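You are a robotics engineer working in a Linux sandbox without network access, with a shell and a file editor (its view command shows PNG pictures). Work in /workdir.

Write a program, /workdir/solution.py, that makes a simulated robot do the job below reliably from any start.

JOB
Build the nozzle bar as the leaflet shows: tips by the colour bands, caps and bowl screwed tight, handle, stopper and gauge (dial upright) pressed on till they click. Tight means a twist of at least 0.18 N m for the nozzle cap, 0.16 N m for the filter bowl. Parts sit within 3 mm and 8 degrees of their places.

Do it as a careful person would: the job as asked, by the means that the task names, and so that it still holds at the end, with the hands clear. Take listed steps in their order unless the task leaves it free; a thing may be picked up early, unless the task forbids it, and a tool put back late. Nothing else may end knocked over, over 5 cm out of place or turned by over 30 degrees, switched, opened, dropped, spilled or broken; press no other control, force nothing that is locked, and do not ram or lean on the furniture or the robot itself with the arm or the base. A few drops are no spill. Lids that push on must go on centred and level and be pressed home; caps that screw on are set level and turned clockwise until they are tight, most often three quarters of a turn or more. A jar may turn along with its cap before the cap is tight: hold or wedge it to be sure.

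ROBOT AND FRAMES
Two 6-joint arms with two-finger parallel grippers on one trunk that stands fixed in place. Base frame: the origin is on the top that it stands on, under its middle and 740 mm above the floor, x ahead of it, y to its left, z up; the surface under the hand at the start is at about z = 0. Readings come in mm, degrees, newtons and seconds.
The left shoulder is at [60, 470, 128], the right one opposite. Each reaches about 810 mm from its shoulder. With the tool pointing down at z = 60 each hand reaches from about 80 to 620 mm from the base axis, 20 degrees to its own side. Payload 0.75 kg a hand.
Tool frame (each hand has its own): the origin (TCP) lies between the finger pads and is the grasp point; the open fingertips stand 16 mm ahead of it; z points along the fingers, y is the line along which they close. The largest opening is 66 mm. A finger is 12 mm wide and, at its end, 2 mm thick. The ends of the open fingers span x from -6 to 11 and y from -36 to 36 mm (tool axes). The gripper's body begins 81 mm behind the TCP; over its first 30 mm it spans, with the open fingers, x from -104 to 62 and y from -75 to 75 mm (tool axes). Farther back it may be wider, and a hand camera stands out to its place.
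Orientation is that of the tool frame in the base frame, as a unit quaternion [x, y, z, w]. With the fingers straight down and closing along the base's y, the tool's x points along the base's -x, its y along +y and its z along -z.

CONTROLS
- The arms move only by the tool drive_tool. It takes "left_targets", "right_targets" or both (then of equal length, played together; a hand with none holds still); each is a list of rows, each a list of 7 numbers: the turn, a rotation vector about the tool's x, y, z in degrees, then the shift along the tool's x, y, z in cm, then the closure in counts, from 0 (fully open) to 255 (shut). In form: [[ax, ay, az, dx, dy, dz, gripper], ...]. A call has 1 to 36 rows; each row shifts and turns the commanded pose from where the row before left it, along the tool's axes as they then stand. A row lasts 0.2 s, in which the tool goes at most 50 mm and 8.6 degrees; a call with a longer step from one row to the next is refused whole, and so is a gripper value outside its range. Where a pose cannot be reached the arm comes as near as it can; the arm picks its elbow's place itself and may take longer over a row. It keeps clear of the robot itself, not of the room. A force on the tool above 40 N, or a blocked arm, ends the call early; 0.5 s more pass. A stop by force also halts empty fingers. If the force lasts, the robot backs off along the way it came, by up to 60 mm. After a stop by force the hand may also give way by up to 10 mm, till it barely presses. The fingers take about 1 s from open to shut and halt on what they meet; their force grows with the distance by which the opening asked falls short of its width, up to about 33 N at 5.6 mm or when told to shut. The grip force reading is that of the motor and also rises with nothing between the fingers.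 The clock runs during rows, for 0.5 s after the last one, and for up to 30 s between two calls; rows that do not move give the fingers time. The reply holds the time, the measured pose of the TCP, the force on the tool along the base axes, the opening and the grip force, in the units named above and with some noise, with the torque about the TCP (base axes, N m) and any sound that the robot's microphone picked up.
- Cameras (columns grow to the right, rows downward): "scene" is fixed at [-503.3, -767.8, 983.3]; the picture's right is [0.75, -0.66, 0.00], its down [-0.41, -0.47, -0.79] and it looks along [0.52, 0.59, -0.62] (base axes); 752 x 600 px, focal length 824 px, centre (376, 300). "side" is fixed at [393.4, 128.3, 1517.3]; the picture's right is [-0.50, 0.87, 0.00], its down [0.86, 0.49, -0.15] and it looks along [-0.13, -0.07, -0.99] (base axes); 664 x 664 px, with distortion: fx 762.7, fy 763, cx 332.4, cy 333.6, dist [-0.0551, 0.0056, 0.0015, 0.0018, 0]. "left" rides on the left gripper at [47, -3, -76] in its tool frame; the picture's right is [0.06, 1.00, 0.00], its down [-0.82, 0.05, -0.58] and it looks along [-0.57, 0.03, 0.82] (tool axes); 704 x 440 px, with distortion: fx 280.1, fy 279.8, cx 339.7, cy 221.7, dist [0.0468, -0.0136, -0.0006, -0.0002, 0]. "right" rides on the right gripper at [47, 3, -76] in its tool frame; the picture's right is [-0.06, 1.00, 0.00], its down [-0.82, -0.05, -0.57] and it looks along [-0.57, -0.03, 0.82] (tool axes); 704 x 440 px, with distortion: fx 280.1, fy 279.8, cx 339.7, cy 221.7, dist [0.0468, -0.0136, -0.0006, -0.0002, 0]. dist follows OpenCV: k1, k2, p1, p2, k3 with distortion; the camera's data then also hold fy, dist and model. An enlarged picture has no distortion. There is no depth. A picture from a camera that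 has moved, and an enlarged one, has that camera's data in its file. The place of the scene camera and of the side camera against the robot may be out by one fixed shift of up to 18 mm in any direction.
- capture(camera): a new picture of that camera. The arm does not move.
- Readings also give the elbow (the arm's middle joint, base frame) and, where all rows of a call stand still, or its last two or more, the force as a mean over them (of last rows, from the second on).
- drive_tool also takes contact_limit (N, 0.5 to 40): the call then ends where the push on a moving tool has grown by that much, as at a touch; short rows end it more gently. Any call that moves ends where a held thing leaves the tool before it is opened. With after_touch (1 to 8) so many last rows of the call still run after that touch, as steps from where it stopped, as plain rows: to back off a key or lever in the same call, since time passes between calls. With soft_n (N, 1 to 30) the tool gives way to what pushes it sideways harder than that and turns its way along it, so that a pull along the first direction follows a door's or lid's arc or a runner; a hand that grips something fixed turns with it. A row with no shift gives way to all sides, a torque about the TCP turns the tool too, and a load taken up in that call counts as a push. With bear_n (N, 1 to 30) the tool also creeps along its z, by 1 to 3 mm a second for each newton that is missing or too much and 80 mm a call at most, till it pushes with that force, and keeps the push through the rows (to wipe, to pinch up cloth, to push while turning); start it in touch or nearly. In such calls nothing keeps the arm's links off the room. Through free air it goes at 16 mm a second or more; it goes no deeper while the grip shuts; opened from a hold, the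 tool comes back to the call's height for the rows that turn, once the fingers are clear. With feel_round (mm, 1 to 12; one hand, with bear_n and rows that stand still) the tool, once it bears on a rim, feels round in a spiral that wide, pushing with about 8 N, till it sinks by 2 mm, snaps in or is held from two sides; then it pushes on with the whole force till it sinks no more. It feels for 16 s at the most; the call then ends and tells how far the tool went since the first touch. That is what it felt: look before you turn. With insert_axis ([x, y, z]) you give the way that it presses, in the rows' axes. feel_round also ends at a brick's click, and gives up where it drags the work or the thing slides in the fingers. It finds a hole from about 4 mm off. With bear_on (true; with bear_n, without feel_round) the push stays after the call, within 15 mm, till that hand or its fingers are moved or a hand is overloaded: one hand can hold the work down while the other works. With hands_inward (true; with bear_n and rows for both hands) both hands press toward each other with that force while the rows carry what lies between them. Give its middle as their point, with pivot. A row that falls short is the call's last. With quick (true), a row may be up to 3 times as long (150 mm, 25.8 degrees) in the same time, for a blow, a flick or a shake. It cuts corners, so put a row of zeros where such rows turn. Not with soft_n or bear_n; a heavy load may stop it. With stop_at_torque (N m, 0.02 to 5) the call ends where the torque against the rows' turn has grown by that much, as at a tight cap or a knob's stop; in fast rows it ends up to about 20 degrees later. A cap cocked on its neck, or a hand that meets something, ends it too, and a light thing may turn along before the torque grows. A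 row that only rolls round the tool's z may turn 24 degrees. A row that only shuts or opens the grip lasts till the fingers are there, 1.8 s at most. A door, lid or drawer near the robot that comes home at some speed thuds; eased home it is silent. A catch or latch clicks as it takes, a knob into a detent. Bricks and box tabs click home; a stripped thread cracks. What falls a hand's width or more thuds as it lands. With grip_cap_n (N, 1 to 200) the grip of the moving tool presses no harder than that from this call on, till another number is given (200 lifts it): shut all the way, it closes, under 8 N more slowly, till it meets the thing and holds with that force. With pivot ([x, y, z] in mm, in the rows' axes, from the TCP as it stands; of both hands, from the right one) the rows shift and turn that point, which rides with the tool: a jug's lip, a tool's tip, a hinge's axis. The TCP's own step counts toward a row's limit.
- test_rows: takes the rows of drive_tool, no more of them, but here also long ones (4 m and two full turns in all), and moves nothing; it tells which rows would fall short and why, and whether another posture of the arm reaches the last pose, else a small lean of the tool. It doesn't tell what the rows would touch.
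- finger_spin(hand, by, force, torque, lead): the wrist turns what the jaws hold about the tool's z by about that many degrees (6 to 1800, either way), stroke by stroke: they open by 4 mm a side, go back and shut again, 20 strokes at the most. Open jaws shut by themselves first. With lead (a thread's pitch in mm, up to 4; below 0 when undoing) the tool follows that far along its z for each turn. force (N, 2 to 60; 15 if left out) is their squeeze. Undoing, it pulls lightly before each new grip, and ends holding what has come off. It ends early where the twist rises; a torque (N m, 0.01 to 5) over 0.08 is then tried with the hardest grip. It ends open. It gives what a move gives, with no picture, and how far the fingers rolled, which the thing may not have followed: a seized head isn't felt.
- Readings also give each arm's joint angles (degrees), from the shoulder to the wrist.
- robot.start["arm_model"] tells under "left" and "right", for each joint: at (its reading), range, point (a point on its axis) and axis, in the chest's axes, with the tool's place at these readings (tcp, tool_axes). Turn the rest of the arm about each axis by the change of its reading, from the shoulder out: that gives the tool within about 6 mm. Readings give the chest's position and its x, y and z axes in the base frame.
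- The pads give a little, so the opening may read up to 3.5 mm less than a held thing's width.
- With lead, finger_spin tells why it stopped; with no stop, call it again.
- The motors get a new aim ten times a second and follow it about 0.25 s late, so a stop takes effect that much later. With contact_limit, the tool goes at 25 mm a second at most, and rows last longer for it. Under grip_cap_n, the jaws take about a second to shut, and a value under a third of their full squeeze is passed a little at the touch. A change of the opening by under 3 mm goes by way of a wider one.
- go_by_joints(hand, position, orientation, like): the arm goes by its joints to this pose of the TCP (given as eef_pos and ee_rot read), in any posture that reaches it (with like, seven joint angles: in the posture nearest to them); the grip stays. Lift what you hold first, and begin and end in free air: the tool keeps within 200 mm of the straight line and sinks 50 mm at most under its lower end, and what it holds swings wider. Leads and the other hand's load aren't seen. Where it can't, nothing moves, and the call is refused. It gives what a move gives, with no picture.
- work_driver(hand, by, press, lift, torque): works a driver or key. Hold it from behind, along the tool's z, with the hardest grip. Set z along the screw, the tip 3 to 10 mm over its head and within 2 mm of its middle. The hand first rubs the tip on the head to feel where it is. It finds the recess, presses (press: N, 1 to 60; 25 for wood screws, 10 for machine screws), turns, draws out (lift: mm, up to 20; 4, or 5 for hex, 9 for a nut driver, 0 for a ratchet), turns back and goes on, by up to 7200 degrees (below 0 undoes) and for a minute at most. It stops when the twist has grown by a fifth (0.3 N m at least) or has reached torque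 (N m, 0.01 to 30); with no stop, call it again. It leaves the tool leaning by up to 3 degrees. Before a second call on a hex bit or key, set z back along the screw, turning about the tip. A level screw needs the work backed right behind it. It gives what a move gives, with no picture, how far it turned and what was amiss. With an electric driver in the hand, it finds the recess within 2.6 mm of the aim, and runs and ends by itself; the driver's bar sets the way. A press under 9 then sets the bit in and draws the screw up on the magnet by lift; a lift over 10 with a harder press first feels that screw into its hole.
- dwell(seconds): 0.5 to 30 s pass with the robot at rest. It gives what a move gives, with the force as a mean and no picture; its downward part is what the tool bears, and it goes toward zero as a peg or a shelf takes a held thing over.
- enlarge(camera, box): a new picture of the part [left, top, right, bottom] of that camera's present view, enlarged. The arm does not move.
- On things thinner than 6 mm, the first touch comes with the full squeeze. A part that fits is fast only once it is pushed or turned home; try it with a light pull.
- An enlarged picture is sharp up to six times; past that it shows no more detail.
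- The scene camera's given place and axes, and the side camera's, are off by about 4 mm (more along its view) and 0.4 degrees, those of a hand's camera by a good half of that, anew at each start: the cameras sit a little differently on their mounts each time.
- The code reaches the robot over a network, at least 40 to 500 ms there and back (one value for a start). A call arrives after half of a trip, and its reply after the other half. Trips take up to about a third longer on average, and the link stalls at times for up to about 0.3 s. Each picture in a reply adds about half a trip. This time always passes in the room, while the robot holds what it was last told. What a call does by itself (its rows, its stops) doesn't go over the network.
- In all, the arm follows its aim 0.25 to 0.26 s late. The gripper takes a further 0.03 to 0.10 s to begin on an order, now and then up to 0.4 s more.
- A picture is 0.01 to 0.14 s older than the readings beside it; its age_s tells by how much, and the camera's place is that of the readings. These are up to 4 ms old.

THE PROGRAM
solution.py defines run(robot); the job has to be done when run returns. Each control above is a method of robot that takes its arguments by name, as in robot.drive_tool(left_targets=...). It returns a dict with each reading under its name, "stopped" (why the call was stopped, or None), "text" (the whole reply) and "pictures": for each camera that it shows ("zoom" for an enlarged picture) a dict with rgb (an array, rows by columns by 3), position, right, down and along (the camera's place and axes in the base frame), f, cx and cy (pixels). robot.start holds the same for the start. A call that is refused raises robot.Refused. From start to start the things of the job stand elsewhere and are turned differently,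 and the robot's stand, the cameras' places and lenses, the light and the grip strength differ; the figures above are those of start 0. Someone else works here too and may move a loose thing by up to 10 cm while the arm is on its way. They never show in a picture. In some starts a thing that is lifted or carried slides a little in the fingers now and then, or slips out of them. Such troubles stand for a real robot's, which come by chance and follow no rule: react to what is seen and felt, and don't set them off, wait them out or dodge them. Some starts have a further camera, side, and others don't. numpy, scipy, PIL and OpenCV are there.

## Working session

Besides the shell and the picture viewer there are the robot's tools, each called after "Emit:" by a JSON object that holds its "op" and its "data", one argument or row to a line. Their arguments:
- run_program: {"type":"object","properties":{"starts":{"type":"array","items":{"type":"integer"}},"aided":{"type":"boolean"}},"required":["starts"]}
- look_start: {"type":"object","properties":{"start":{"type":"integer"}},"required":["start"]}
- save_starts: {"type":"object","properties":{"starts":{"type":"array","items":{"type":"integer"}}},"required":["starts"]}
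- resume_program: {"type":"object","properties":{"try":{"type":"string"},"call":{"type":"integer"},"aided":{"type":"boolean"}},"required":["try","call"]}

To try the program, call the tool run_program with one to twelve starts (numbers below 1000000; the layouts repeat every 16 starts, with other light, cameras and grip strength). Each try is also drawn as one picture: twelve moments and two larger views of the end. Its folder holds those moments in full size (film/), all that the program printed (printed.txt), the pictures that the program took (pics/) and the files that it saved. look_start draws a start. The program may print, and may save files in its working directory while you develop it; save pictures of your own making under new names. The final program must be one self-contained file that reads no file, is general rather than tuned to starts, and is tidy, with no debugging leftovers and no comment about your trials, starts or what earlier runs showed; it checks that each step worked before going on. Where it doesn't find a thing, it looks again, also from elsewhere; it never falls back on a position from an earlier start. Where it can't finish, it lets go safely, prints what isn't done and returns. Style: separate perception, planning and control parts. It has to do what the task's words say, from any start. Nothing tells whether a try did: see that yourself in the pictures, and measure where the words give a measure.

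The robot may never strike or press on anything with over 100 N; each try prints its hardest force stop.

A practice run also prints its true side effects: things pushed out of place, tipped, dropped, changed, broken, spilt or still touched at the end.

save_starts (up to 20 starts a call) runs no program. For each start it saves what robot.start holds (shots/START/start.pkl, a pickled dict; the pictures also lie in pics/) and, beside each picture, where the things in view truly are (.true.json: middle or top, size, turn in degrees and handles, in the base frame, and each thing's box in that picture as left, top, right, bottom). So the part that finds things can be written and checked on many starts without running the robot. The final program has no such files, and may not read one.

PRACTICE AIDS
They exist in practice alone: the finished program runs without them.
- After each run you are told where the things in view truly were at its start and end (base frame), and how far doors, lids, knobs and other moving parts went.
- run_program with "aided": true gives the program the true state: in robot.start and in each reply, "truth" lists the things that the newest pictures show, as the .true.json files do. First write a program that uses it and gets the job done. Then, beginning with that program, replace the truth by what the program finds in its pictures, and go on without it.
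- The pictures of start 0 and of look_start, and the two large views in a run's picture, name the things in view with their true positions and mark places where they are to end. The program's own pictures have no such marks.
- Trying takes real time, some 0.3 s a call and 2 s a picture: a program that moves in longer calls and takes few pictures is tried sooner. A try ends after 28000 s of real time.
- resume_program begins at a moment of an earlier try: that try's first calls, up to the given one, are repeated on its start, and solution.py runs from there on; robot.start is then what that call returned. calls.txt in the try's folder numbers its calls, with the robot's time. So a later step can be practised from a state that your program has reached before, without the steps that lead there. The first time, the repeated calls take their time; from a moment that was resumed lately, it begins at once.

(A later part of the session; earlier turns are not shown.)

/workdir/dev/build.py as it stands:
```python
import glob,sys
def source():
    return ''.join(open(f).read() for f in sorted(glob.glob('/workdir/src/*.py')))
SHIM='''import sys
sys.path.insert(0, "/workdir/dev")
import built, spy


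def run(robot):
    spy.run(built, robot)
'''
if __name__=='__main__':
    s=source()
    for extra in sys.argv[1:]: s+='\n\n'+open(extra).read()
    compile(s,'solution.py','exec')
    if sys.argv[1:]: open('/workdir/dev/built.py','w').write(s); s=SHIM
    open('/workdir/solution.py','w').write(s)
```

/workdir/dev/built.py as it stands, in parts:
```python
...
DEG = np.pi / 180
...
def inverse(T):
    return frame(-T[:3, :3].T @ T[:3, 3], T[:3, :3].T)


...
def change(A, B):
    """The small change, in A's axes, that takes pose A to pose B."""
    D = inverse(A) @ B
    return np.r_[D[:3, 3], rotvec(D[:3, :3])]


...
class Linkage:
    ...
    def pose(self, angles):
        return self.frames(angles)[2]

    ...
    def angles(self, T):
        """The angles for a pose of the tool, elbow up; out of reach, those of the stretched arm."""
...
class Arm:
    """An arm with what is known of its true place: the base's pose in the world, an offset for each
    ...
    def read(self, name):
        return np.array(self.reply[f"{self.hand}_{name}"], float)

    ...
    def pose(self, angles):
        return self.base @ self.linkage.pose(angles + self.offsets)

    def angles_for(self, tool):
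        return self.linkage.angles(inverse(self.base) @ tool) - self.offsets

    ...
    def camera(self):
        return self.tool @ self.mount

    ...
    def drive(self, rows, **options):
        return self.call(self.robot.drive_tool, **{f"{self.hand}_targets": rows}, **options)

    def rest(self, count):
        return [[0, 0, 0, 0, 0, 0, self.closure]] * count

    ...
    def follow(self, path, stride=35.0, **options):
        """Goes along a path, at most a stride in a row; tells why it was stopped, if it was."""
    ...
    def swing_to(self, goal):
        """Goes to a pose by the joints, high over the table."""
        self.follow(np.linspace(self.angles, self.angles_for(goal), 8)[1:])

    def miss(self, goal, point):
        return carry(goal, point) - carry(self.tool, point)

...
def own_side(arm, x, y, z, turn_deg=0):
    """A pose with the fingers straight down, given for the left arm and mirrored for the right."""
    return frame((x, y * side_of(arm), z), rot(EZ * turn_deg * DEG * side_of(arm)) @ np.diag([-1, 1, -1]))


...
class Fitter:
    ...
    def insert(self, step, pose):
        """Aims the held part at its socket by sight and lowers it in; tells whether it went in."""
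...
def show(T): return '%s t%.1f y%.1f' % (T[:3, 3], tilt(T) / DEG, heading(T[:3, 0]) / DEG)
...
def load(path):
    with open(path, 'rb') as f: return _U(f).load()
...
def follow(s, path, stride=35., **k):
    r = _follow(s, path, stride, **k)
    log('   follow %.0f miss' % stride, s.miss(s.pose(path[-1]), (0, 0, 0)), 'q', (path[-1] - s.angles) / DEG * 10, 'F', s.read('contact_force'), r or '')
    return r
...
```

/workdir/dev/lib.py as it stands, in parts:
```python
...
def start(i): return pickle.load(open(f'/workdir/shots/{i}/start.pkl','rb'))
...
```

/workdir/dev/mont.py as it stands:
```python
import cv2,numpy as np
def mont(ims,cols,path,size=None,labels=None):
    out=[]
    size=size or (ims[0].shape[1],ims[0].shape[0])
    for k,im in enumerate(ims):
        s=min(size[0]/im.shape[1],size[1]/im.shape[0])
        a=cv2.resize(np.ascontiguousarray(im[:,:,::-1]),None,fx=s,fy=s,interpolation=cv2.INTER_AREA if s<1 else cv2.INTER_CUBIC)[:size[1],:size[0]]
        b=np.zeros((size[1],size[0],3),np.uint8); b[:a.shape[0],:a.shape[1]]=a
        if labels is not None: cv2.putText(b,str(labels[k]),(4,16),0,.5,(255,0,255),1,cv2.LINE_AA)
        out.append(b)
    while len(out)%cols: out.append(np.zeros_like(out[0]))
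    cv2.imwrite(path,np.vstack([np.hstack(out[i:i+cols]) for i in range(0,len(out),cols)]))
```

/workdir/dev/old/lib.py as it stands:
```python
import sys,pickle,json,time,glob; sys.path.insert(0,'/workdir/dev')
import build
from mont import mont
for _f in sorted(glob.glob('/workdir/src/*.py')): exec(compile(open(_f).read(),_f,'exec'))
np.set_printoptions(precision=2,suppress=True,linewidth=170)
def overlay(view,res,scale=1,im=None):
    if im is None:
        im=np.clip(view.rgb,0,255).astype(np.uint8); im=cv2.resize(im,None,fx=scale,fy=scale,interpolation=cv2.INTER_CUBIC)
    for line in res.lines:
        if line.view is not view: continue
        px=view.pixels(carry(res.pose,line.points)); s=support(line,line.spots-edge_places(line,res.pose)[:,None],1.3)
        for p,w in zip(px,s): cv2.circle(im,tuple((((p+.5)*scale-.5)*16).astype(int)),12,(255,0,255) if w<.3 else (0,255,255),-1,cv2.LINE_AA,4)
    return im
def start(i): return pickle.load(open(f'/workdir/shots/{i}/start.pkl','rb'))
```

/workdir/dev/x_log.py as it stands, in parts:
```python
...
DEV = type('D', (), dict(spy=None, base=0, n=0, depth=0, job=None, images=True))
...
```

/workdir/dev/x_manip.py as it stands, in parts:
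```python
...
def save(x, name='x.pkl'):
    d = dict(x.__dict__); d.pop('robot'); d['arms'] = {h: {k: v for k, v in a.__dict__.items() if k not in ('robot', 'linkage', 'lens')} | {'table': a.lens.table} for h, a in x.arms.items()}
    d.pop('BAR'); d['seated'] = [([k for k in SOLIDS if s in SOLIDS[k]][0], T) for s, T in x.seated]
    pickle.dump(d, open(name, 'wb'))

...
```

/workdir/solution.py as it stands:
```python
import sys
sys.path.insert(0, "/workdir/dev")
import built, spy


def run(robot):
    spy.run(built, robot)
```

View /workdir/pics/s.png

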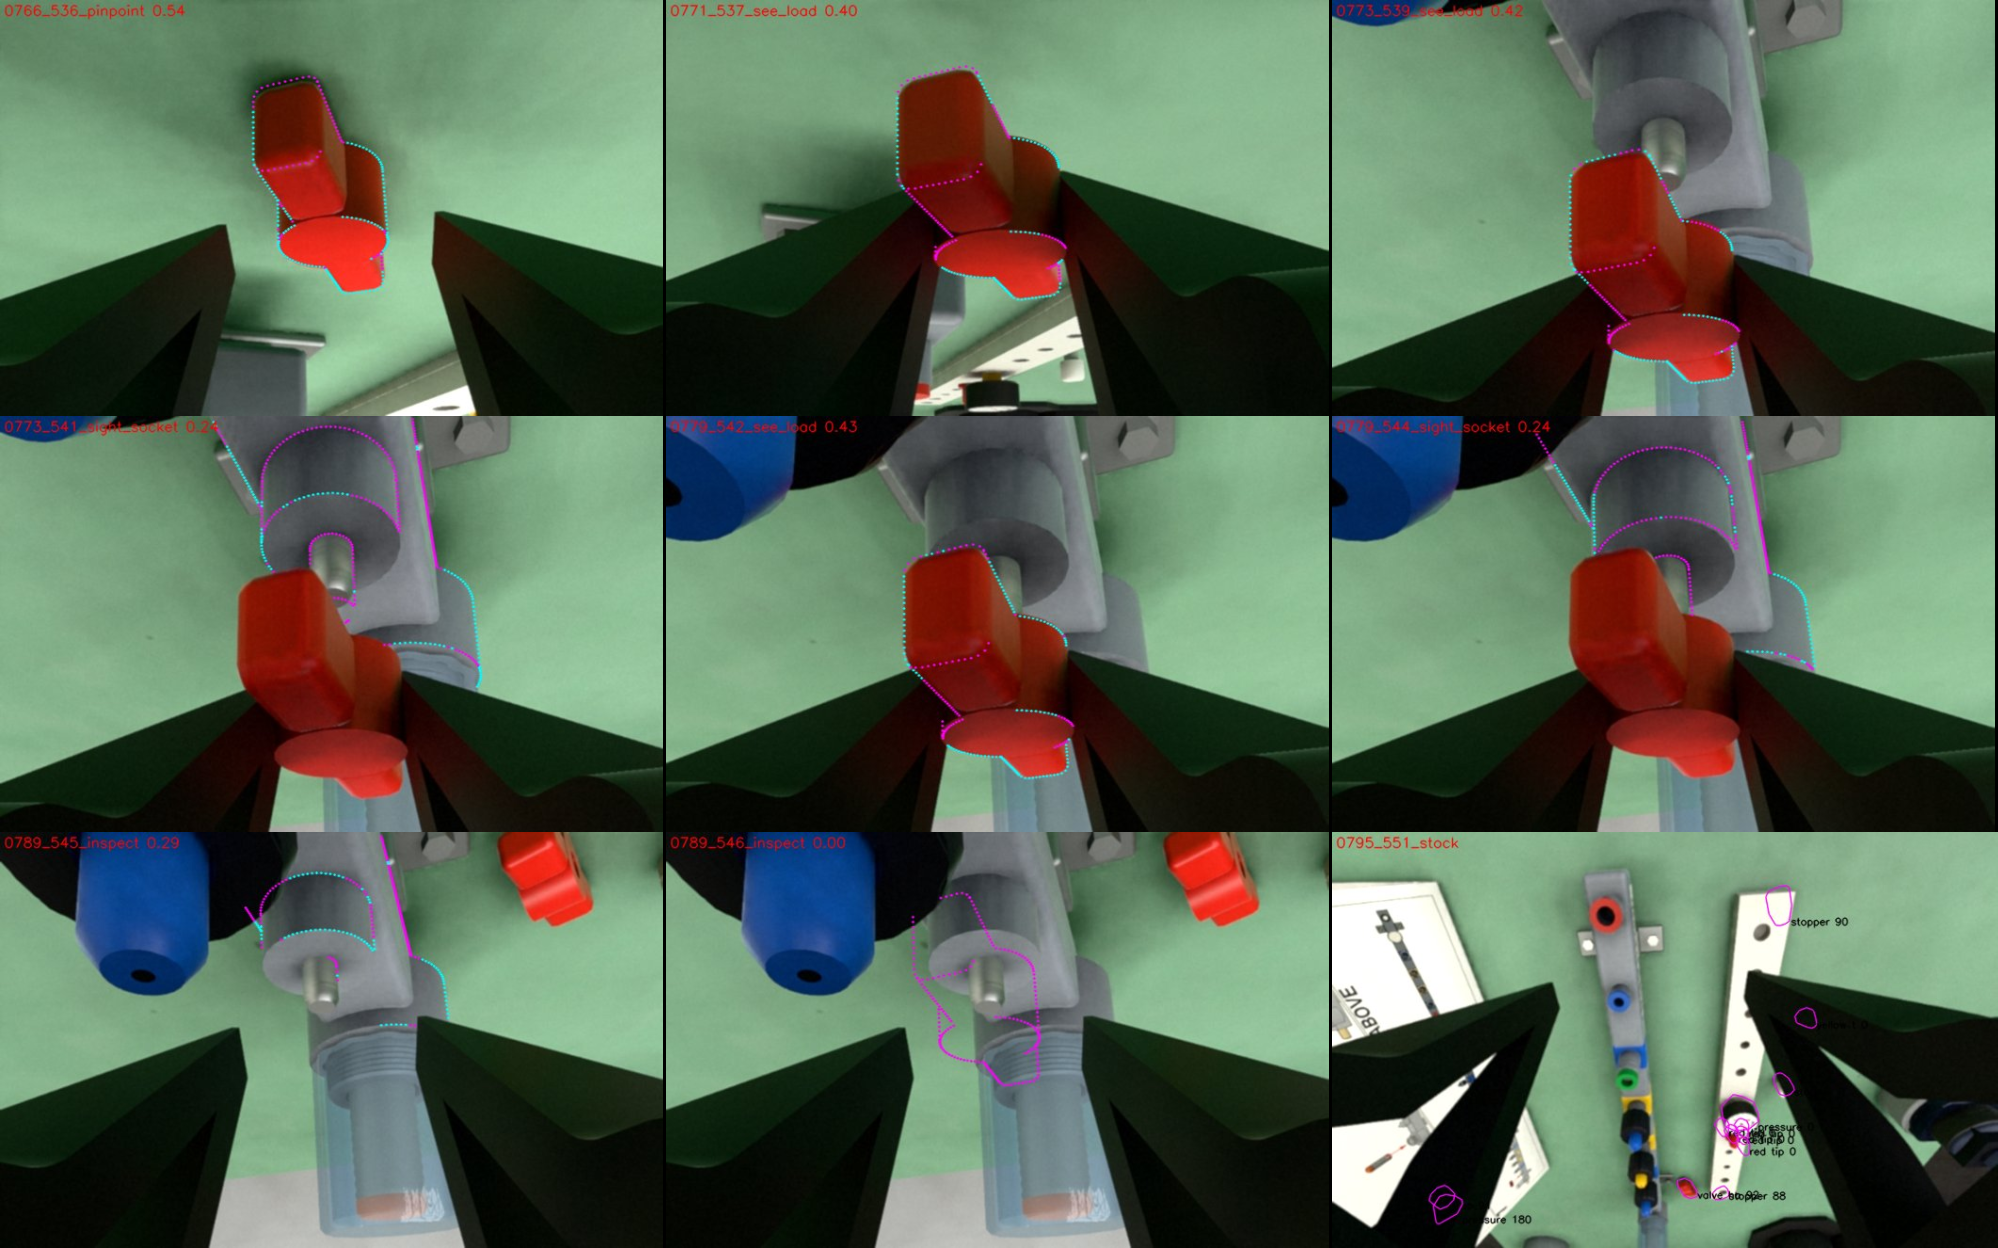

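```bash
cd /workdir; cat dev/lib.py | head -40; cat > /tmp/a.py <<'E'
import sys; sys.path.insert(0,'/workdir/dev')
from lib import *
job=load('/workdir/runs/017_start5/ck0758.pkl'); arm=job.crew.arms[1]
import glob
for n in ('0773_541','0779_544','0789_545'):
    v=load(glob.glob(f'/workdir/runs/017_start5/f{n}*')[0])[0]
    T=v.camera@inverse(arm.mount); print(n,show(T),arm.angles_for(T)/DEG)
print(arm.offsets/DEG)
E
python3 /tmp/a.py; grep -E "step|turn|back" runs/019_start5/log.txt | cut -c1-110 | tail -36
```

```text
import sys,pickle,json,time,glob,os; sys.path.insert(0,'/workdir/dev')
import build
from mont import mont
for _f in sorted(glob.glob('/workdir/src/*.py')): exec(compile(open(_f).read(),_f,'exec'))
_log=open('/workdir/dev/x_log.py').read()
exec(compile(_log[:_log.index('def _tag')],'/workdir/dev/x_log.py','exec'))
exec(_log[_log.index('def _brief'):_log.index('def traced')]); exec(_log[_log.index('def draw_parts'):_log.index('_take =')])
np.set_printoptions(precision=2,suppress=True,linewidth=170)
def start(i): return pickle.load(open(f'/workdir/shots/{i}/start.pkl','rb'))
class FakeRobot:
    def __init__(s,i): s.start=start(i)
NAMES={'strainer':STRAINER,'blue nozzle tip':TIPS['blue'],'yellow nozzle tip':TIPS['yellow'],'filter screen':SCREEN,'nozzle cap':CAP,'filter bowl':BOWL,'valve handle':HANDLE,'pressure gauge':GAUGE,'drain stopper':STOPPER}
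def true_things(i): return json.load(open(f'/workdir/shots/{i%16}/pics/000_scene.true.json'))['things']
BARS=[(370,95),(420,45),(420,-55),(420,45),(420,45),(370,-5),(420,-5),(370,95),(370,-5),(370,95),(420,95),(420,-55),(420,45),(320,45),(270,-5),(370,-5)]
def true_bar(i): return frame((*BARS[i%16],0))
brief=_brief
0773_541 [357.39 165.83 108.47] t140.1 y-102.4 [ 61.92  56.2   31.38   9.49  55.07 -17.11]
0779_544 [357.9  165.97  99.51] t140.5 y-103.7 [ 61.63  57.2   31.    10.62  55.18 -17.1 ]
0789_545 [351.33 142.77 109.33] t139.6 y-104.0 [ 61.03  46.9   49.2   13.02  46.81 -20.37]
[-0.34 -0.04 -0.54  2.91 -0.22 -2.94]
[135 259] turn roll 0.4 Tz -0.114 F [ 3.7 -5.8 -2.2] [361.7  32.7  90.6] open 30.4  
[136 261] back roll 119.2 Tz 0.040 F [-0.3 -0.9 -1. ] [359.6  37.5  91.4] open 41.6  
[137 265] turn roll 0.5 Tz -0.054 F [ 2.1 -4.  -4.9] [361.7  32.8  91.2] open 30.4  
[138 267] back roll 119.3 Tz 0.059 F [-1.3  1.7 -1.2] [359.8  36.9  91.9] open 41.3  
[139 270] turn roll 44.2 Tz 0.121 F [-0.4  0.7  0.5] [361.9  34.3  92. ] open 30.1  stopped in row 6 (left han
left joints allow a turn about the tool's z of: [220.0, -130.0]
[140 271] step roll 43.4 Tz -0.128 F [-0.3 -1.1  0.8] [361.9  34.4  91.9] open 30.1  
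[141 273] step roll 41.5 Tz -0.108 F [-0.4 -0.7  0.5] [361.9  34.2  91.8] open 30.1  
[142 274] step roll 39.3 Tz -0.117 F [ 0.5 -2.1  0.3] [361.9  34.1  91.9] open 30.1  
[143 276] step roll 37.3 Tz -0.180 F [ 0.8 -0.8 -0.5] [361.9  34.1  91.9] open 30.1  
[144 277] step roll 35.8 Tz -0.181 F [-1.  -0.5  0.8] [361.9  34.   91.9] open 30.1  
[145 278] step roll 33.9 Tz -0.243 F [-0.9  1.1 -0.2] [361.8  34.   91.9] open 30.1  
[146 280] step roll 31.9 Tz -0.370 F [-0.6 -1.5  1.5] [361.8  33.9  91.9] open 30.1  
[147 281] step roll 30.0 Tz -0.273 F [-0.9  1.4  0.5] [361.5  34.   91.9] open 30.1  
[148 283] step roll 27.9 Tz -0.382 F [-0.2 -0.7 -1. ] [361.4  34.1  91.8] open 30.1  
[149 284] step roll 26.1 Tz -0.420 F [-2.7  1.8 -0.2] [361.5  34.1  91.9] open 30.1  
[150 286] step roll 24.1 Tz -0.470 F [-2.4  1.9 -0.8] [361.3  34.   92. ] open 30.1  
[151 287] step roll 22.2 Tz -0.500 F [-4.1  2.4  0.8] [361.   34.1  91.9] open 30.1  
[152 289] step roll 20.2 Tz -0.521 F [-2.2  2.8  0.4] [360.6  34.4  91.9] open 30.1  
[153 290] step roll 18.3 Tz -0.461 F [-3.   2.9  0.1] [360.4  34.6  91.9] open 30.1  
[154 292] step roll 16.4 Tz -0.518 F [-1.4  1.1  3. ] [360.1  34.8  91.9] open 30.4  
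[155 293] step roll 14.5 Tz -0.580 F [-2.4  1.4  2.1] [360.2  34.9  91.7] open 30.4  
[156 294] step roll 12.2 Tz -0.541 F [-3.3 -0.4  3.2] [359.9  35.2  91.7] open 30.4  
[157 296] step roll 10.0 Tz -0.472 F [-4.3  2.3  3.6] [359.6  35.5  91.9] open 30.4  
[158 297] step roll 8.1 Tz -0.459 F [-4.8  4.4  0.2] [359.5  35.6  91.9] open 30.8  
[159 299] step roll 6.4 Tz -0.517 F [-3.5  2.8  2.4] [359.1  36.   91.9] open 30.8  
[160 300] step roll 3.7 Tz -0.303 F [-3.6  5.   5.1] [358.7  36.7  91.8] open 30.4  
[161 302] step roll 1.9 Tz -0.482 F [-5.8  7.3  3.7] [358.7  37.1  91.8] open 30.4  
[162 303] step roll -0.3 Tz -0.413 F [-5.6  6.4  3.7] [358.6  37.6  91.8] open 30.1  
[163 304] step roll -2.1 Tz -0.431 F [-6.2  5.1  6.3] [358.7  37.9  91.8] open 30.1  
[164 306] step roll -3.8 Tz -0.505 F [-5.1  6.5  4.3] [358.6  38.3  92. ] open 29.7  
[165 307] step roll -6.5 Tz -0.204 F [-5.   5.5  4.5] [358.9  38.2  92. ] open 29.7  
[166 309] step roll -8.4 Tz -0.259 F [-6.8 10.  -0.4] [359.2  37.9  91.9] open 30.1  
[167 310] step roll -10.4 Tz -0.271 F [-4.8  7.2  1.1] [359.5  37.4  92. ] open 29.7  
[168 312] step roll -12.2 Tz -0.336 F [-4.4  4.   2.3] [359.6  36.7  92.1] open 29.7  
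[169 313] step roll -14.0 Tz -0.388 F [-3.2  3.2  2.7] [359.6  36.3  92.1] open 30.1  
```

```bash
cd /workdir; grep -E "follow" runs/019_start5/log.txt | sed 's/  */ /g' | cut -c1-130 | sed -n 8,75p
```

```text
[19 37] follow 35 miss [0.2 2.9 0.2] q [-3.3 -2.8 3.4 0.2 0.6 1. ] F [ 3.1 -2.9 0.7] 
[21 41] follow 35 miss [ 2. -2.6 -0.8] q [13.6 7. -4.2 -9.9 1.4 10. ] F [2.4 0.1 1.1] 
[22 45] follow 35 miss [-2.1 3.6 6. ] q [ 2.1 -5.2 -3.6 6.2 -1.4 -1.2] F [-2.4 -2.9 -0.8] 
[24 52] follow 35 miss [-1.9 -2.7 1. ] q [-1. -5.3 5.2 -0.1 1.8 2.4] F [2.6 2.2 0.4] 
[26 61] follow 35 miss [3. 0.9 0.8] q [ 8.9 8.3 -8.1 -9. 3.5 2.8] F [1.6 1. 1.1] 
[27 65] follow 35 miss [-2.9 -0.5 3.6] q [ 0.9 -10.4 5.1 7.8 -5.7 -3.7] F [0.1 0.4 1.1] 
[32 71] follow 14 miss [ 1.1 -0.1 -1. ] q [-1.7 3.1 -1.9 -0.1 1.4 0.5] F [-0.3 -0.7 1.4] 
[34 73] follow 8 miss [ 0.6 -0.1 1. ] q [-0.4 -0.2 -1.9 -1. 3.1 1. ] F [0.5 0.1 1.3] 
[36 76] follow 12 miss [-0. -1.6 2.1] q [ 1. -0.8 -3.6 -0.3 2.2 0.4] F [-1.3 -0.3 -2.1] 
[38 80] follow 35 miss [ 1.5 3.4 -2.1] q [-2.1 -6.7 16.2 -3.5 -8.9 4.7] F [-4.3 5.4 -1.9] 
[40 82] follow 12 miss [-0.7 0.5 6.4] q [ 0.4 -9.3 4.6 -0.4 -1.6 -0.7] F [ 4. -5.3 0.5] 
[41 83] follow 12 miss [-0.5 0.2 0.5] q [ 0.4 -0.6 0.2 -0.1 1.2 -1.7] F [ 3.8 -4.6 0.7] 
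[43 85] follow 4 miss [ 0.3 -0.5 -0.6] q [-0.3 1.6 -1.9 0.7 0.1 0.1] F [ 3.4 -5.2 0.7] 
[44 88] follow 4 miss [-0.1 0.9 -5.1] q [-0.1 2.7 4.8 -1.1 -3.7 -0.8] F [ 0.9 -1.8 6.1] 
[46 106] follow 4 miss [-0.4 0.3 -4.9] q [ 0.2 2.1 5.6 -0.2 -5.2 -0.2] F [-0.7 2.3 13. ] 
[48 109] follow 12 miss [ 1.1 -2.2 8.9] q [-0.7 -3.9 -9.9 3.2 2. -2.2] F [-3.2 4.6 -1.7] 
[50 112] follow 35 miss [-1.5 -0.7 1.1] q [ 0.7 -3.8 3.3 3.5 -4.7 -2.2] F [ 0.8 -2.2 0.1] 
[55 117] follow 14 miss [ 0.4 1.8 -5.4] q [-0.4 5.3 3.4 -2.6 -3.2 2.8] F [-0.1 -0.9 0.7] 
[57 119] follow 12 miss [0.7 0.1 1.1] q [-0.7 -0.4 -1.7 -0.6 2.6 0.8] F [0.6 0.1 1.8] 
[58 120] follow 8 miss [ 0.3 -0.6 1.5] q [-0.3 -0.1 -3.2 0.7 3.8 -0.2] F [-0.2 -0.5 1.9] 
[59 122] follow 12 miss [ 0.7 -1.8 1.3] q [-0.3 -1.5 -0.7 0.5 -3.5 -0. ] F [-1.3 4.1 0.6] 
[60 123] follow 12 miss [-0.3 -0.9 1.4] q [ 0.7 -1.6 -0.6 0.3 -0.3 -0.1] F [ 0.1 1. -0.9] 
[61 124] follow 12 miss [-0.7 -0.1 0.2] q [ 0.8 -1.2 1.4 0.2 -1.5 -1.1] F [-0.1 -0.1 -0.9] 
[63 127] follow 12 miss [ 0.2 -1.6 3.1] q [ 0.1 -2.1 -3.3 1. 1.8 0.3] F [-0.3 0.2 -1.7] 
[65 130] follow 35 miss [ 0.2 1.3 -4. ] q [ 1.1 0.1 7.6 -5.4 -4.4 1.5] F [-2.6 5.7 -1.9] 
[67 132] follow 12 miss [-2.4 -0.2 5.2] q [ 2.5 -7.3 3.2 -0.7 0.5 0.6] F [ 3.8 -6.1 0. ] 
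[68 133] follow 12 miss [-0.4 -0.7 2.4] q [ 1. -3.6 1.8 -0.6 -2.8 -1.5] F [ 3. -3.4 -0.6] 
[69 134] follow 12 miss [-0.1 -0.1 -0.7] q [ 0. 2.8 -3.7 0.4 3.5 -1.6] F [ 4.2 -5. 0.6] 
[71 137] follow 4 miss [ 0.6 -0.6 -6.7] q [-0.2 7.3 -0.3 0.1 -2.8 0.6] F [ 2. -2.5 6.7] 
[73 142] follow 4 miss [-0.1 0.1 -1. ] q [ 0.1 0.9 0.2 -0.2 0.1 0. ] F [ 1.2 -3.1 5.8] 
[74 144] follow 4 miss [ 0. -0. -0.9] q [ 0. 0.5 0.7 0. -0.9 0. ] F [ 1.3 -1.7 5.5] 
[76 147] follow 12 miss [ 0.5 -0.7 3.9] q [-0.4 -5.2 2. 0.9 -4.6 -0.9] F [-1.4 0.2 -1.3] 
[78 151] follow 35 miss [-2.4 1.8 -1.9] q [-4.4 6.1 -1.2 13.9 5.7 -9.6] F [ 0. -0.3 1.8] 
[82 155] follow 14 miss [ 0.9 -0.3 0.2] q [-2.8 0.8 -1.3 0.6 1.3 -5.5] F [-0.5 -1.1 1.8] 
[84 157] follow 8 miss [-0.1 0.4 -0.2] q [-0.6 0.7 -0.3 1.2 1.3 -1.6] F [-0.7 -0.6 0.6] 
[86 160] follow 12 miss [-0.8 -1.3 0.6] q [ 0.7 1. -2.3 1.9 0.3 -1.9] F [-0.6 -0.2 -2.5] 
[88 165] follow 35 miss [1.7 0.8 3.7] q [-0.2 -7.5 6.5 -4.9 -7.1 -0.1] F [-3.8 6. -1.8] 
[90 166] follow 12 miss [-0.2 1.5 6.7] q [ -0.2 -11.3 7.5 -1.3 -3.3 0.4] F [ 3.6 -5.4 0.5] 
[91 167] follow 12 miss [ 0.7 -0.7 0.1] q [-0.1 3.8 -6.9 -0.3 4. -1.7] F [ 3.6 -4.2 0.5] 
[92 168] follow 10 miss [ 0.7 -0.8 -0.3] q [ 0.1 1.3 -1.9 -0.7 -1.2 -1.6] F [-0.5 -0.3 -1.4] 
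[93 169] follow 10 miss [-1. 1.6 0.5] q [-0.2 -0.5 -0.1 0.3 5.4 1.3] F [ 2.4 -3.8 0.4] 
[94 170] follow 10 miss [ 1. -1. -0.2] q [-0. 0.3 -0.1 -0.7 -4. 1.6] F [-0.1 0. -1.3] 
[96 172] follow 10 miss [-0.6 0.1 -0.3] q [ 0.2 0.3 -0. 0.8 1.3 1. ] F [ 1.5 -1.8 -0.3] 
[97 173] follow 10 miss [-0.8 0.4 -0.2] q [ 0.1 0.2 0. 1.1 2.2 -0.2] F [ 2.6 -3.8 0.9] 
[98 174] follow 10 miss [-0.8 0.3 -0.1] q [ 0. 0.1 -0. 1.3 2.1 -0.3] F [ 1.7 -3. -0.1] 
[99 175] follow 10 miss [ 1.1 -1.9 -0.4] q [-0.1 0.3 0.4 0.7 -6.7 -0.3] F [-0.1 1.4 -1.3] 
[100 176] follow 10 miss [ 0.2 0.8 -0.2] q [-0.1 0.2 -0. -1.7 1.5 -0.3] F [-1.3 -0.1 -0.8] 
[101 178] follow 4 miss [-1. 1.4 -2.4] q [ 0.1 -0.1 4.6 -0.2 0.2 -0. ] F [ 1.5 -3.5 1. ] 
[102 181] follow 4 miss [ 0.3 -0.3 -6.1] q [ 0.1 5.1 2.5 -0.5 -4.7 0.5] F [ 0.5 -1.1 7.7] 
[104 190] follow 4 miss [ 0.3 -0.1 -1.3] q [ 0.1 0.3 2.1 -0.9 -3.3 0.1] F [-0.7 1. 0.4] 
[106 193] follow 12 miss [-0.7 0.4 9. ] q [-0. -5.3 -7.7 0.9 9.4 0.1] F [-0.1 -0.1 -2.3] 
[108 195] follow 35 miss [-0.4 -1.2 -7.8] q [ 1.5 8.9 -1.1 -1.1 -0.3 0.2] F [-3.8 5.3 -1.4] 
[110 198] follow 14 miss [ 0.3 -0. 2.3] q [ 0.2 -0.3 -3.9 -1.2 3.3 -0.8] F [ 0.9 -1.8 0.8] 
[112 200] follow 8 miss [-0.2 1.4 -5.2] q [-0.4 0.1 9.8 -0.6 -6.9 1.8] F [-0.2 -0.1 0.8] 
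[113 202] follow 12 miss [ 0.5 -1.3 6.7] q [ -0.1 2.2 -16.8 1.1 11.3 1. ] F [-2.9 4.3 -1.4] 
[114 203] follow 35 miss [-0.1 0. -3.9] q [-0.1 -0.9 9.1 0.6 -7.4 -0.4] F [-3.7 4.6 -1.4] 
[115 205] follow 14 miss [-0.2 1.5 2.7] q [-0.6 -5.3 4.4 -0.4 -0.3 -1.7] F [ 2.8 -4.9 1.4] 
[117 206] follow 10 miss [ 0.8 -0.7 1.1] q [ 0.1 0. -2.1 -1.1 -1. -1.9] F [ 2. -3.5 -0.2] 
[118 208] follow 8 miss [0.6 0.6 1.1] q [-0.2 -1.9 1.3 -1.8 -0.7 1.4] F [ 3.1 -3.2 0.9] 
```

```bash
cd /workdir; cat > dev/x_reach.py <<'E'

def run(robot):
    DEV.spy = robot; arm = Arm(robot, 'right'); print(' ', robot.start['arm_model']['right']['range'])
    left = Arm(robot, 'left'); left.swing_to(own_side(left, 100, 300, 260))
    for q0 in ((61.6, 45, 42, 10.6, 55.2, -17), (50, 42, 42, 0, 96, -17)):
        q0 = np.array(q0) * DEG
        arm.follow(np.linspace(arm.angles, q0, 8)[1:])
        for e in (38, 35, 33, 31, 30, 29, 28, 27, 26, 24, 20, 26, 30, 34):
            q = q0 + np.array([0, .5, -1, 0, .5, 0]) * (42 - e) * DEG
            arm.follow([q], 12.)
            print(' ', e, arm.angles / DEG, 'miss', arm.miss(arm.pose(q), (0, 0, 0)), [l for l in arm.reply['text'].splitlines() if not l.startswith(('left', 'right', 'time', 'chest'))])
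E
python3 dev/build.py dev/x_log.py dev/x_reach.py
```

```text
(no output)
```

Emit:
{"op": "run_program", "data": {
  "starts": [5]
}}

```text
start 5: the program ran to its end; ended at 40 s after 31 calls; force stops 0; side effects: none; picture: runs/020_start5/film.png
truly, at the start (base frame, mm): strainer middle [154.0, 159.0, 16.0], turned 98.0 degrees; strainer middle [327.0, 317.0, 16.0], turned -120.0 degrees; strainer middle [186.0, -163.0, 16.0], turned 49.0 degrees; strainer middle [410.0, 10.0, 16.0], turned -6.0 degrees; blue nozzle tip middle [201.0, 180.0, 13.0], turned 101.0 degrees; blue nozzle tip middle [286.0, -148.0, 13.0], turned -12.0 degrees; yellow nozzle tip middle [203.0, 90.0, 13.0], turned -61.0 degrees; yellow nozzle tip middle [179.0, -120.0, 13.0], turned -126.0 degrees; filter screen middle [418.0, 105.0, 29.0], turned 166.0 degrees; nozzle cap middle [67.0, 255.0, 12.0], turned -31.0 degrees; nozzle cap middle [197.0, 357.0, 12.0], turned -28.0 degrees; nozzle cap middle [113.0, -182.0, 12.0], turned -66.0 degrees; nozzle cap middle [389.0, -443.0, 12.0], turned -144.0 degrees; filter bowl middle [475.0, 425.0, 30.0], turned -1.0 degrees; valve handle middle [367.0, -323.0, 8.0], turned 127.0 degrees; pressure gauge middle [245.0, 5.0, 26.0], turned -90.0 degrees
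truly, at the end (base frame, mm): strainer middle [154.0, 159.0, 16.0], turned 98.0 degrees; strainer middle [327.0, 317.0, 16.0], turned -120.0 degrees; strainer middle [186.0, -163.0, 16.0], turned 49.0 degrees; strainer middle [410.0, 10.0, 16.0], turned -6.0 degrees; blue nozzle tip middle [201.0, 180.0, 13.0], turned 101.0 degrees; blue nozzle tip middle [286.0, -148.0, 13.0], turned -12.0 degrees; yellow nozzle tip middle [203.0, 90.0, 13.0], turned -61.0 degrees; yellow nozzle tip middle [179.0, -120.0, 13.0], turned -126.0 degrees; filter screen middle [418.0, 105.0, 29.0], turned 166.0 degrees; nozzle cap middle [67.0, 255.0, 12.0], turned -31.0 degrees; nozzle cap middle [197.0, 357.0, 12.0], turned -28.0 degrees; nozzle cap middle [113.0, -182.0, 12.0], turned -66.0 degrees; nozzle cap middle [389.0, -443.0, 12.0], turned -144.0 degrees; filter bowl middle [475.0, 425.0, 30.0], turned -1.0 degrees; valve handle middle [367.0, -323.0, 8.0], turned 127.0 degrees; pressure gauge middle [245.0, 5.0, 26.0], turned -90.0 degrees
03:07:30 real 26 cpu 0 {'drive_tool': '31 26s sim 40'}
```

```bash
cd /workdir; cut -c1-330 runs/020_start5/log.txt; python3 - <<'E'
import sys,cv2,glob; sys.path.insert(0,'/workdir/dev')
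from mont import mont
import numpy as np
ims=[]
for i in range(16):
    im=cv2.imread(f'/workdir/shots/{i}/pics/000_scene.png')[:,:,::-1][130:560,60:752].copy()
    cv2.putText(im,str(i),(10,40),0,1.3,(255,0,0),3); ims.append(im)
mont(ims,4,'/workdir/pics/s.png',(500,311))
E
```

```text
  [[-175.0, 175.0], [-104.0, 70.0], [0.0, 0.0], [2.0, 178.0], [-175.0, 175.0], [-105.0, 126.0], [-175.0, 175.0]]
  38 [ 61.7  47.1  37.8  10.2  57.3 -17. ] miss [ 0.3 -0.4  0.3] []
  35 [ 61.7  48.2  35.6  10.5  58.1 -17. ] miss [ 0.4 -0.5 -0.9] []
  33 [ 61.6  49.4  33.2  10.6  59.5 -17. ] miss [-0.2 -0.  -0.3] []
  31 [ 61.5  50.5  31.   10.6  60.8 -17. ] miss [-1.   0.8  0.6] []
  30 [ 61.5  52.2  27.5  10.6  62.8 -16.9] miss [-1.4 -0.4 -0.4] []
  29 [ 61.6  51.9  29.7  10.7  60.9 -16.9] miss [-0.6 -1.1  8.2] []
  28 [ 61.6  52.   29.5  10.8  61.5 -17. ] miss [0.8 0.6 9.5] []
  27 [ 61.7  52.4  25.6  10.4  63.8 -16.9] miss [ 0.7  0.4 -8.8] []
  26 [ 61.6  53.5  25.1  10.7  63.6 -17.1] miss [-0.3 -0.7  0.7] []
  24 [ 61.6  53.9  24.9  10.5  63.5 -16.9] miss [-0.4 -0.3  3.5] []
  20 [ 61.6  57.6  16.7  10.6  67.9 -16.7] miss [ 0.5 -1.2 -0.9] []
  26 [ 61.5  54.5  25.2  10.8  64.  -17.2] miss [-0.2  0.2 13.3] []
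  30 [ 61.7  50.   31.9  10.3  60.1 -17. ] miss [0.5 1.2 0.4] []
  34 [ 61.5  49.1  33.7  10.9  59.3 -17. ] miss [-0.1 -0.4 -0.7] []
  38 [ 49.9  43.5  37.7   0.4  98.1 -16.9] miss [ 0.3 -0.6 -6.2] []
  35 [ 49.9  45.7  34.9  -0.2  99.8 -17.1] miss [-0.5  1.4  1.2] []
  33 [ 50.1  46.3  33.2  -0.2 100.3 -17.1] miss [ 0.2 -0.5 -0.7] []
  31 [ 50.1  47.3  31.5   0.1 101.  -17.1] miss [ 0.8 -1.4  0.2] []
  30 [ 50.1  48.7  28.7   0.  102.8 -17.1] miss [ 0.5 -1.2  0.6] []
  29 [ 49.9  48.8  28.5   0.  103.  -17.1] miss [-0.2  0.7  0.1] []
  28 [ 49.9  49.7  27.3   0.  103.3 -16.8] miss [-1.  -0.2  3.6] []
  27 [ 49.9  49.7  27.4  -0.1 102.8 -16.9] miss [-1.7 -0.6  4. ] []
  26 [ 50.   49.7  26.8  -0.1 103.4 -16.9] miss [-0.7  0.3  1.4] []
  24 [ 50.   51.8  22.2   0.1 106.3 -17.3] miss [ 0.8 -0.  -0.9] []
  20 [ 50.   52.5  20.9   0.1 106.5 -17. ] miss [ 0.4 -0.1 -0.2] []
  26 [ 50.   51.3  25.1   0.1 104.4 -17. ] miss [-0.3 -1.2  8.1] []
  30 [ 50.   47.6  30.8  -0.1 101.4 -17. ] miss [-0.1 -0.2 -0.3] []
  34 [ 50.   46.   34.   -0.1 100.1 -16.9] miss [0.2 0.2 0.1] []
```

View /workdir/pics/s.png

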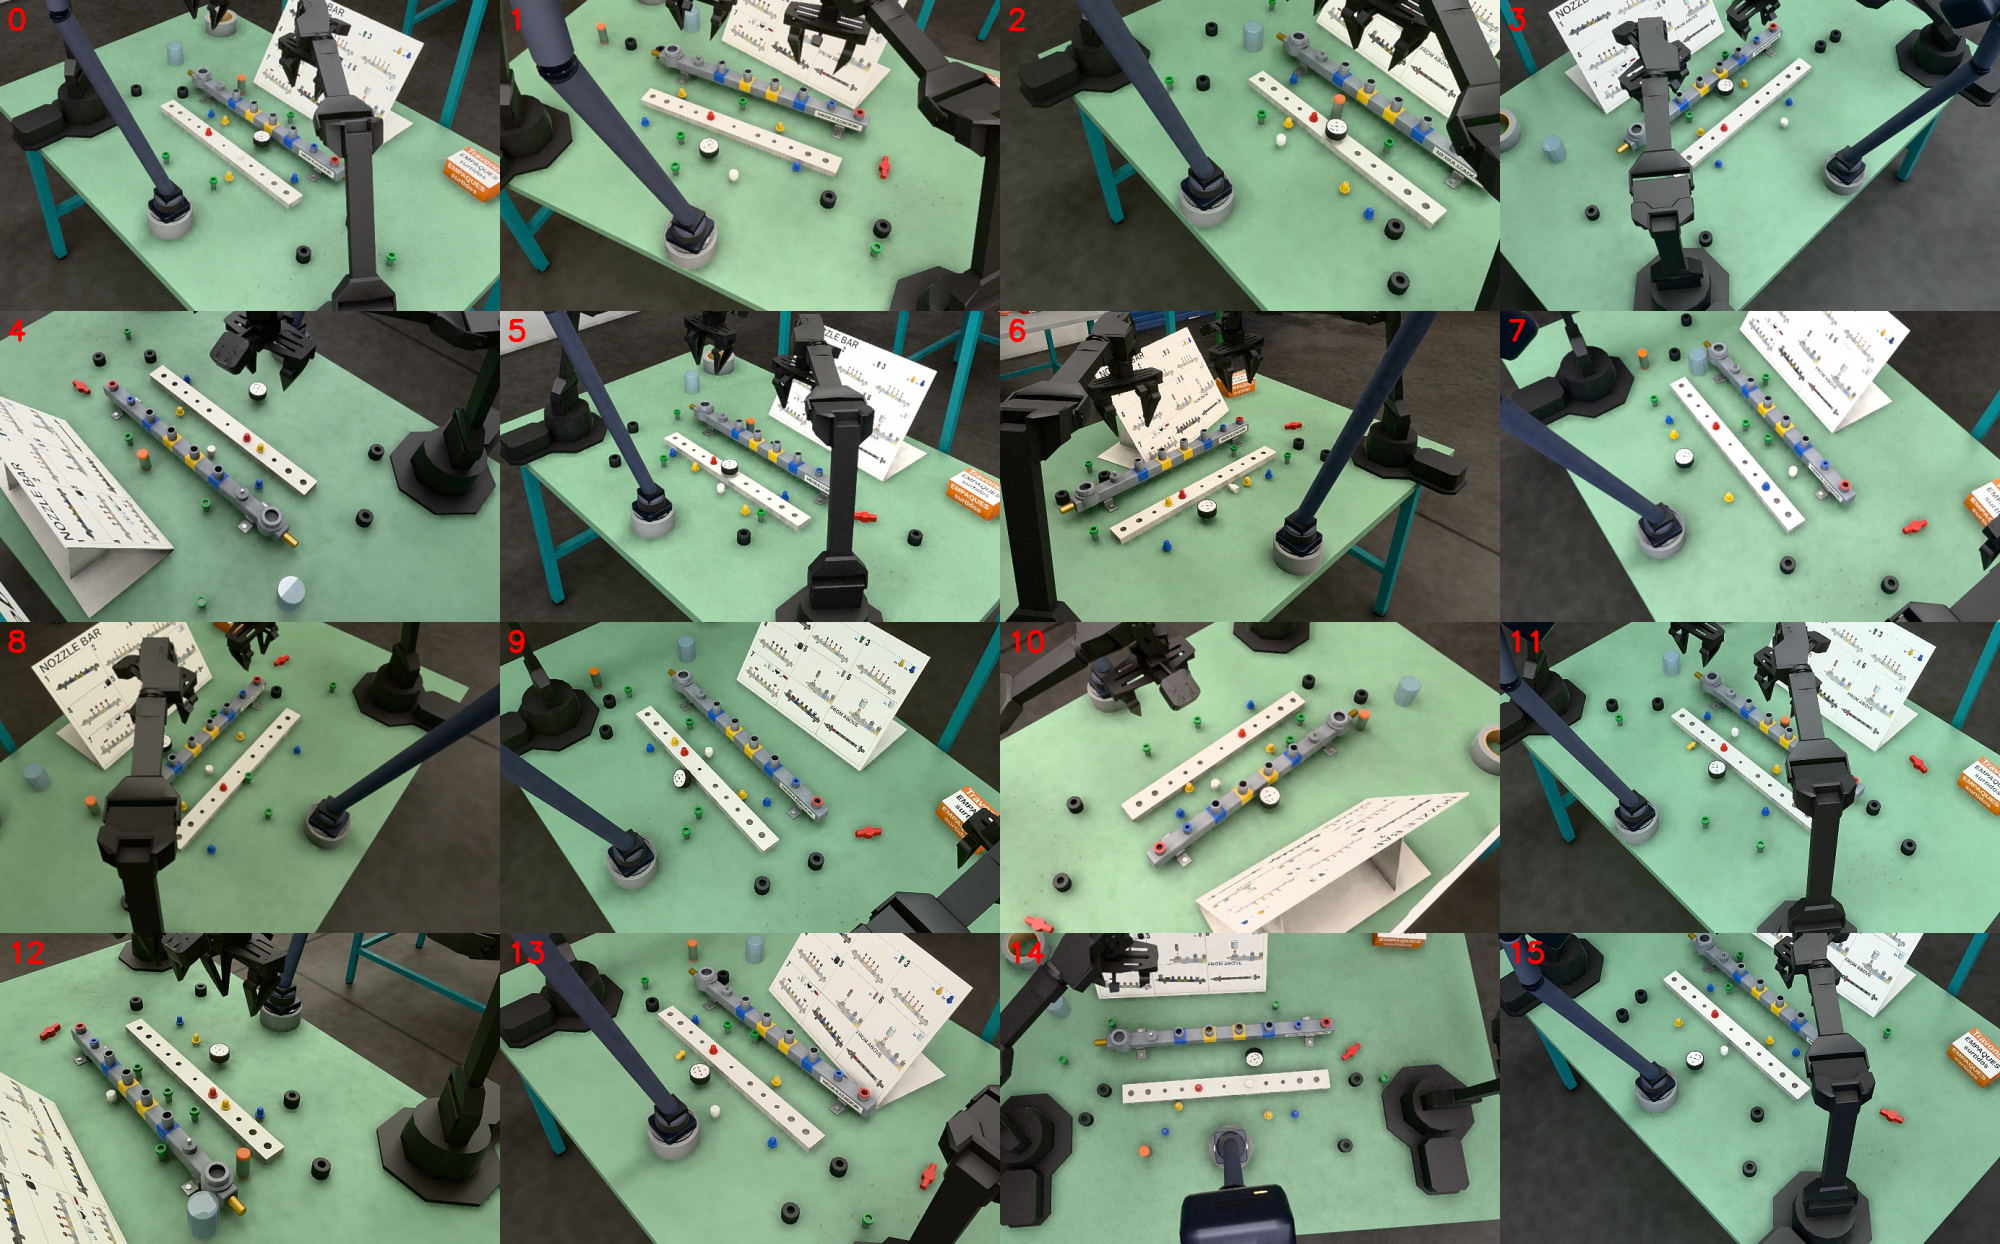

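```bash
cd /workdir; cat > dev/x_stairs.py <<'E'

def run(robot):
    DEV.spy = robot; arm = Arm(robot, 'right'); data = []
    left = Arm(robot, 'left'); left.swing_to(own_side(left, 100, 300, 260))
    cmd = arm.angles.copy()
    def go(q, n):
        nonlocal cmd
        rows = []
        for a in np.linspace(cmd, q, n + 1)[1:]:
            d = change(arm.linkage.pose(cmd), arm.linkage.pose(a)); cmd = a
            rows.append([*map(float, d[3:] / DEG), *map(float, d[:3] / 10), 0])
        arm.drive(rows + arm.rest(1)); data.append(np.r_[cmd, arm.angles, arm.read('contact_force')])
    for q0 in ((45, 20, 80, 0, 80, -17), (50, 46, 30, 0, 103, -17), (20, -25, 125, 0, 80, 60)):
        q0 = np.array(q0) * DEG; go(q0, 24)
        for k in [*range(0, 8), *range(8, -8, -1), *range(-8, 9), 4, 8, 0, 8, -8, 8, 2, 0]:
            go(q0 + k * np.array([.15, -.25, .25, .1, .1, .1]) * DEG, 1)
    np.save('stairs.npy', np.array(data))
E
python3 dev/build.py dev/x_log.py dev/x_stairs.py
```

```text
(no output)
```

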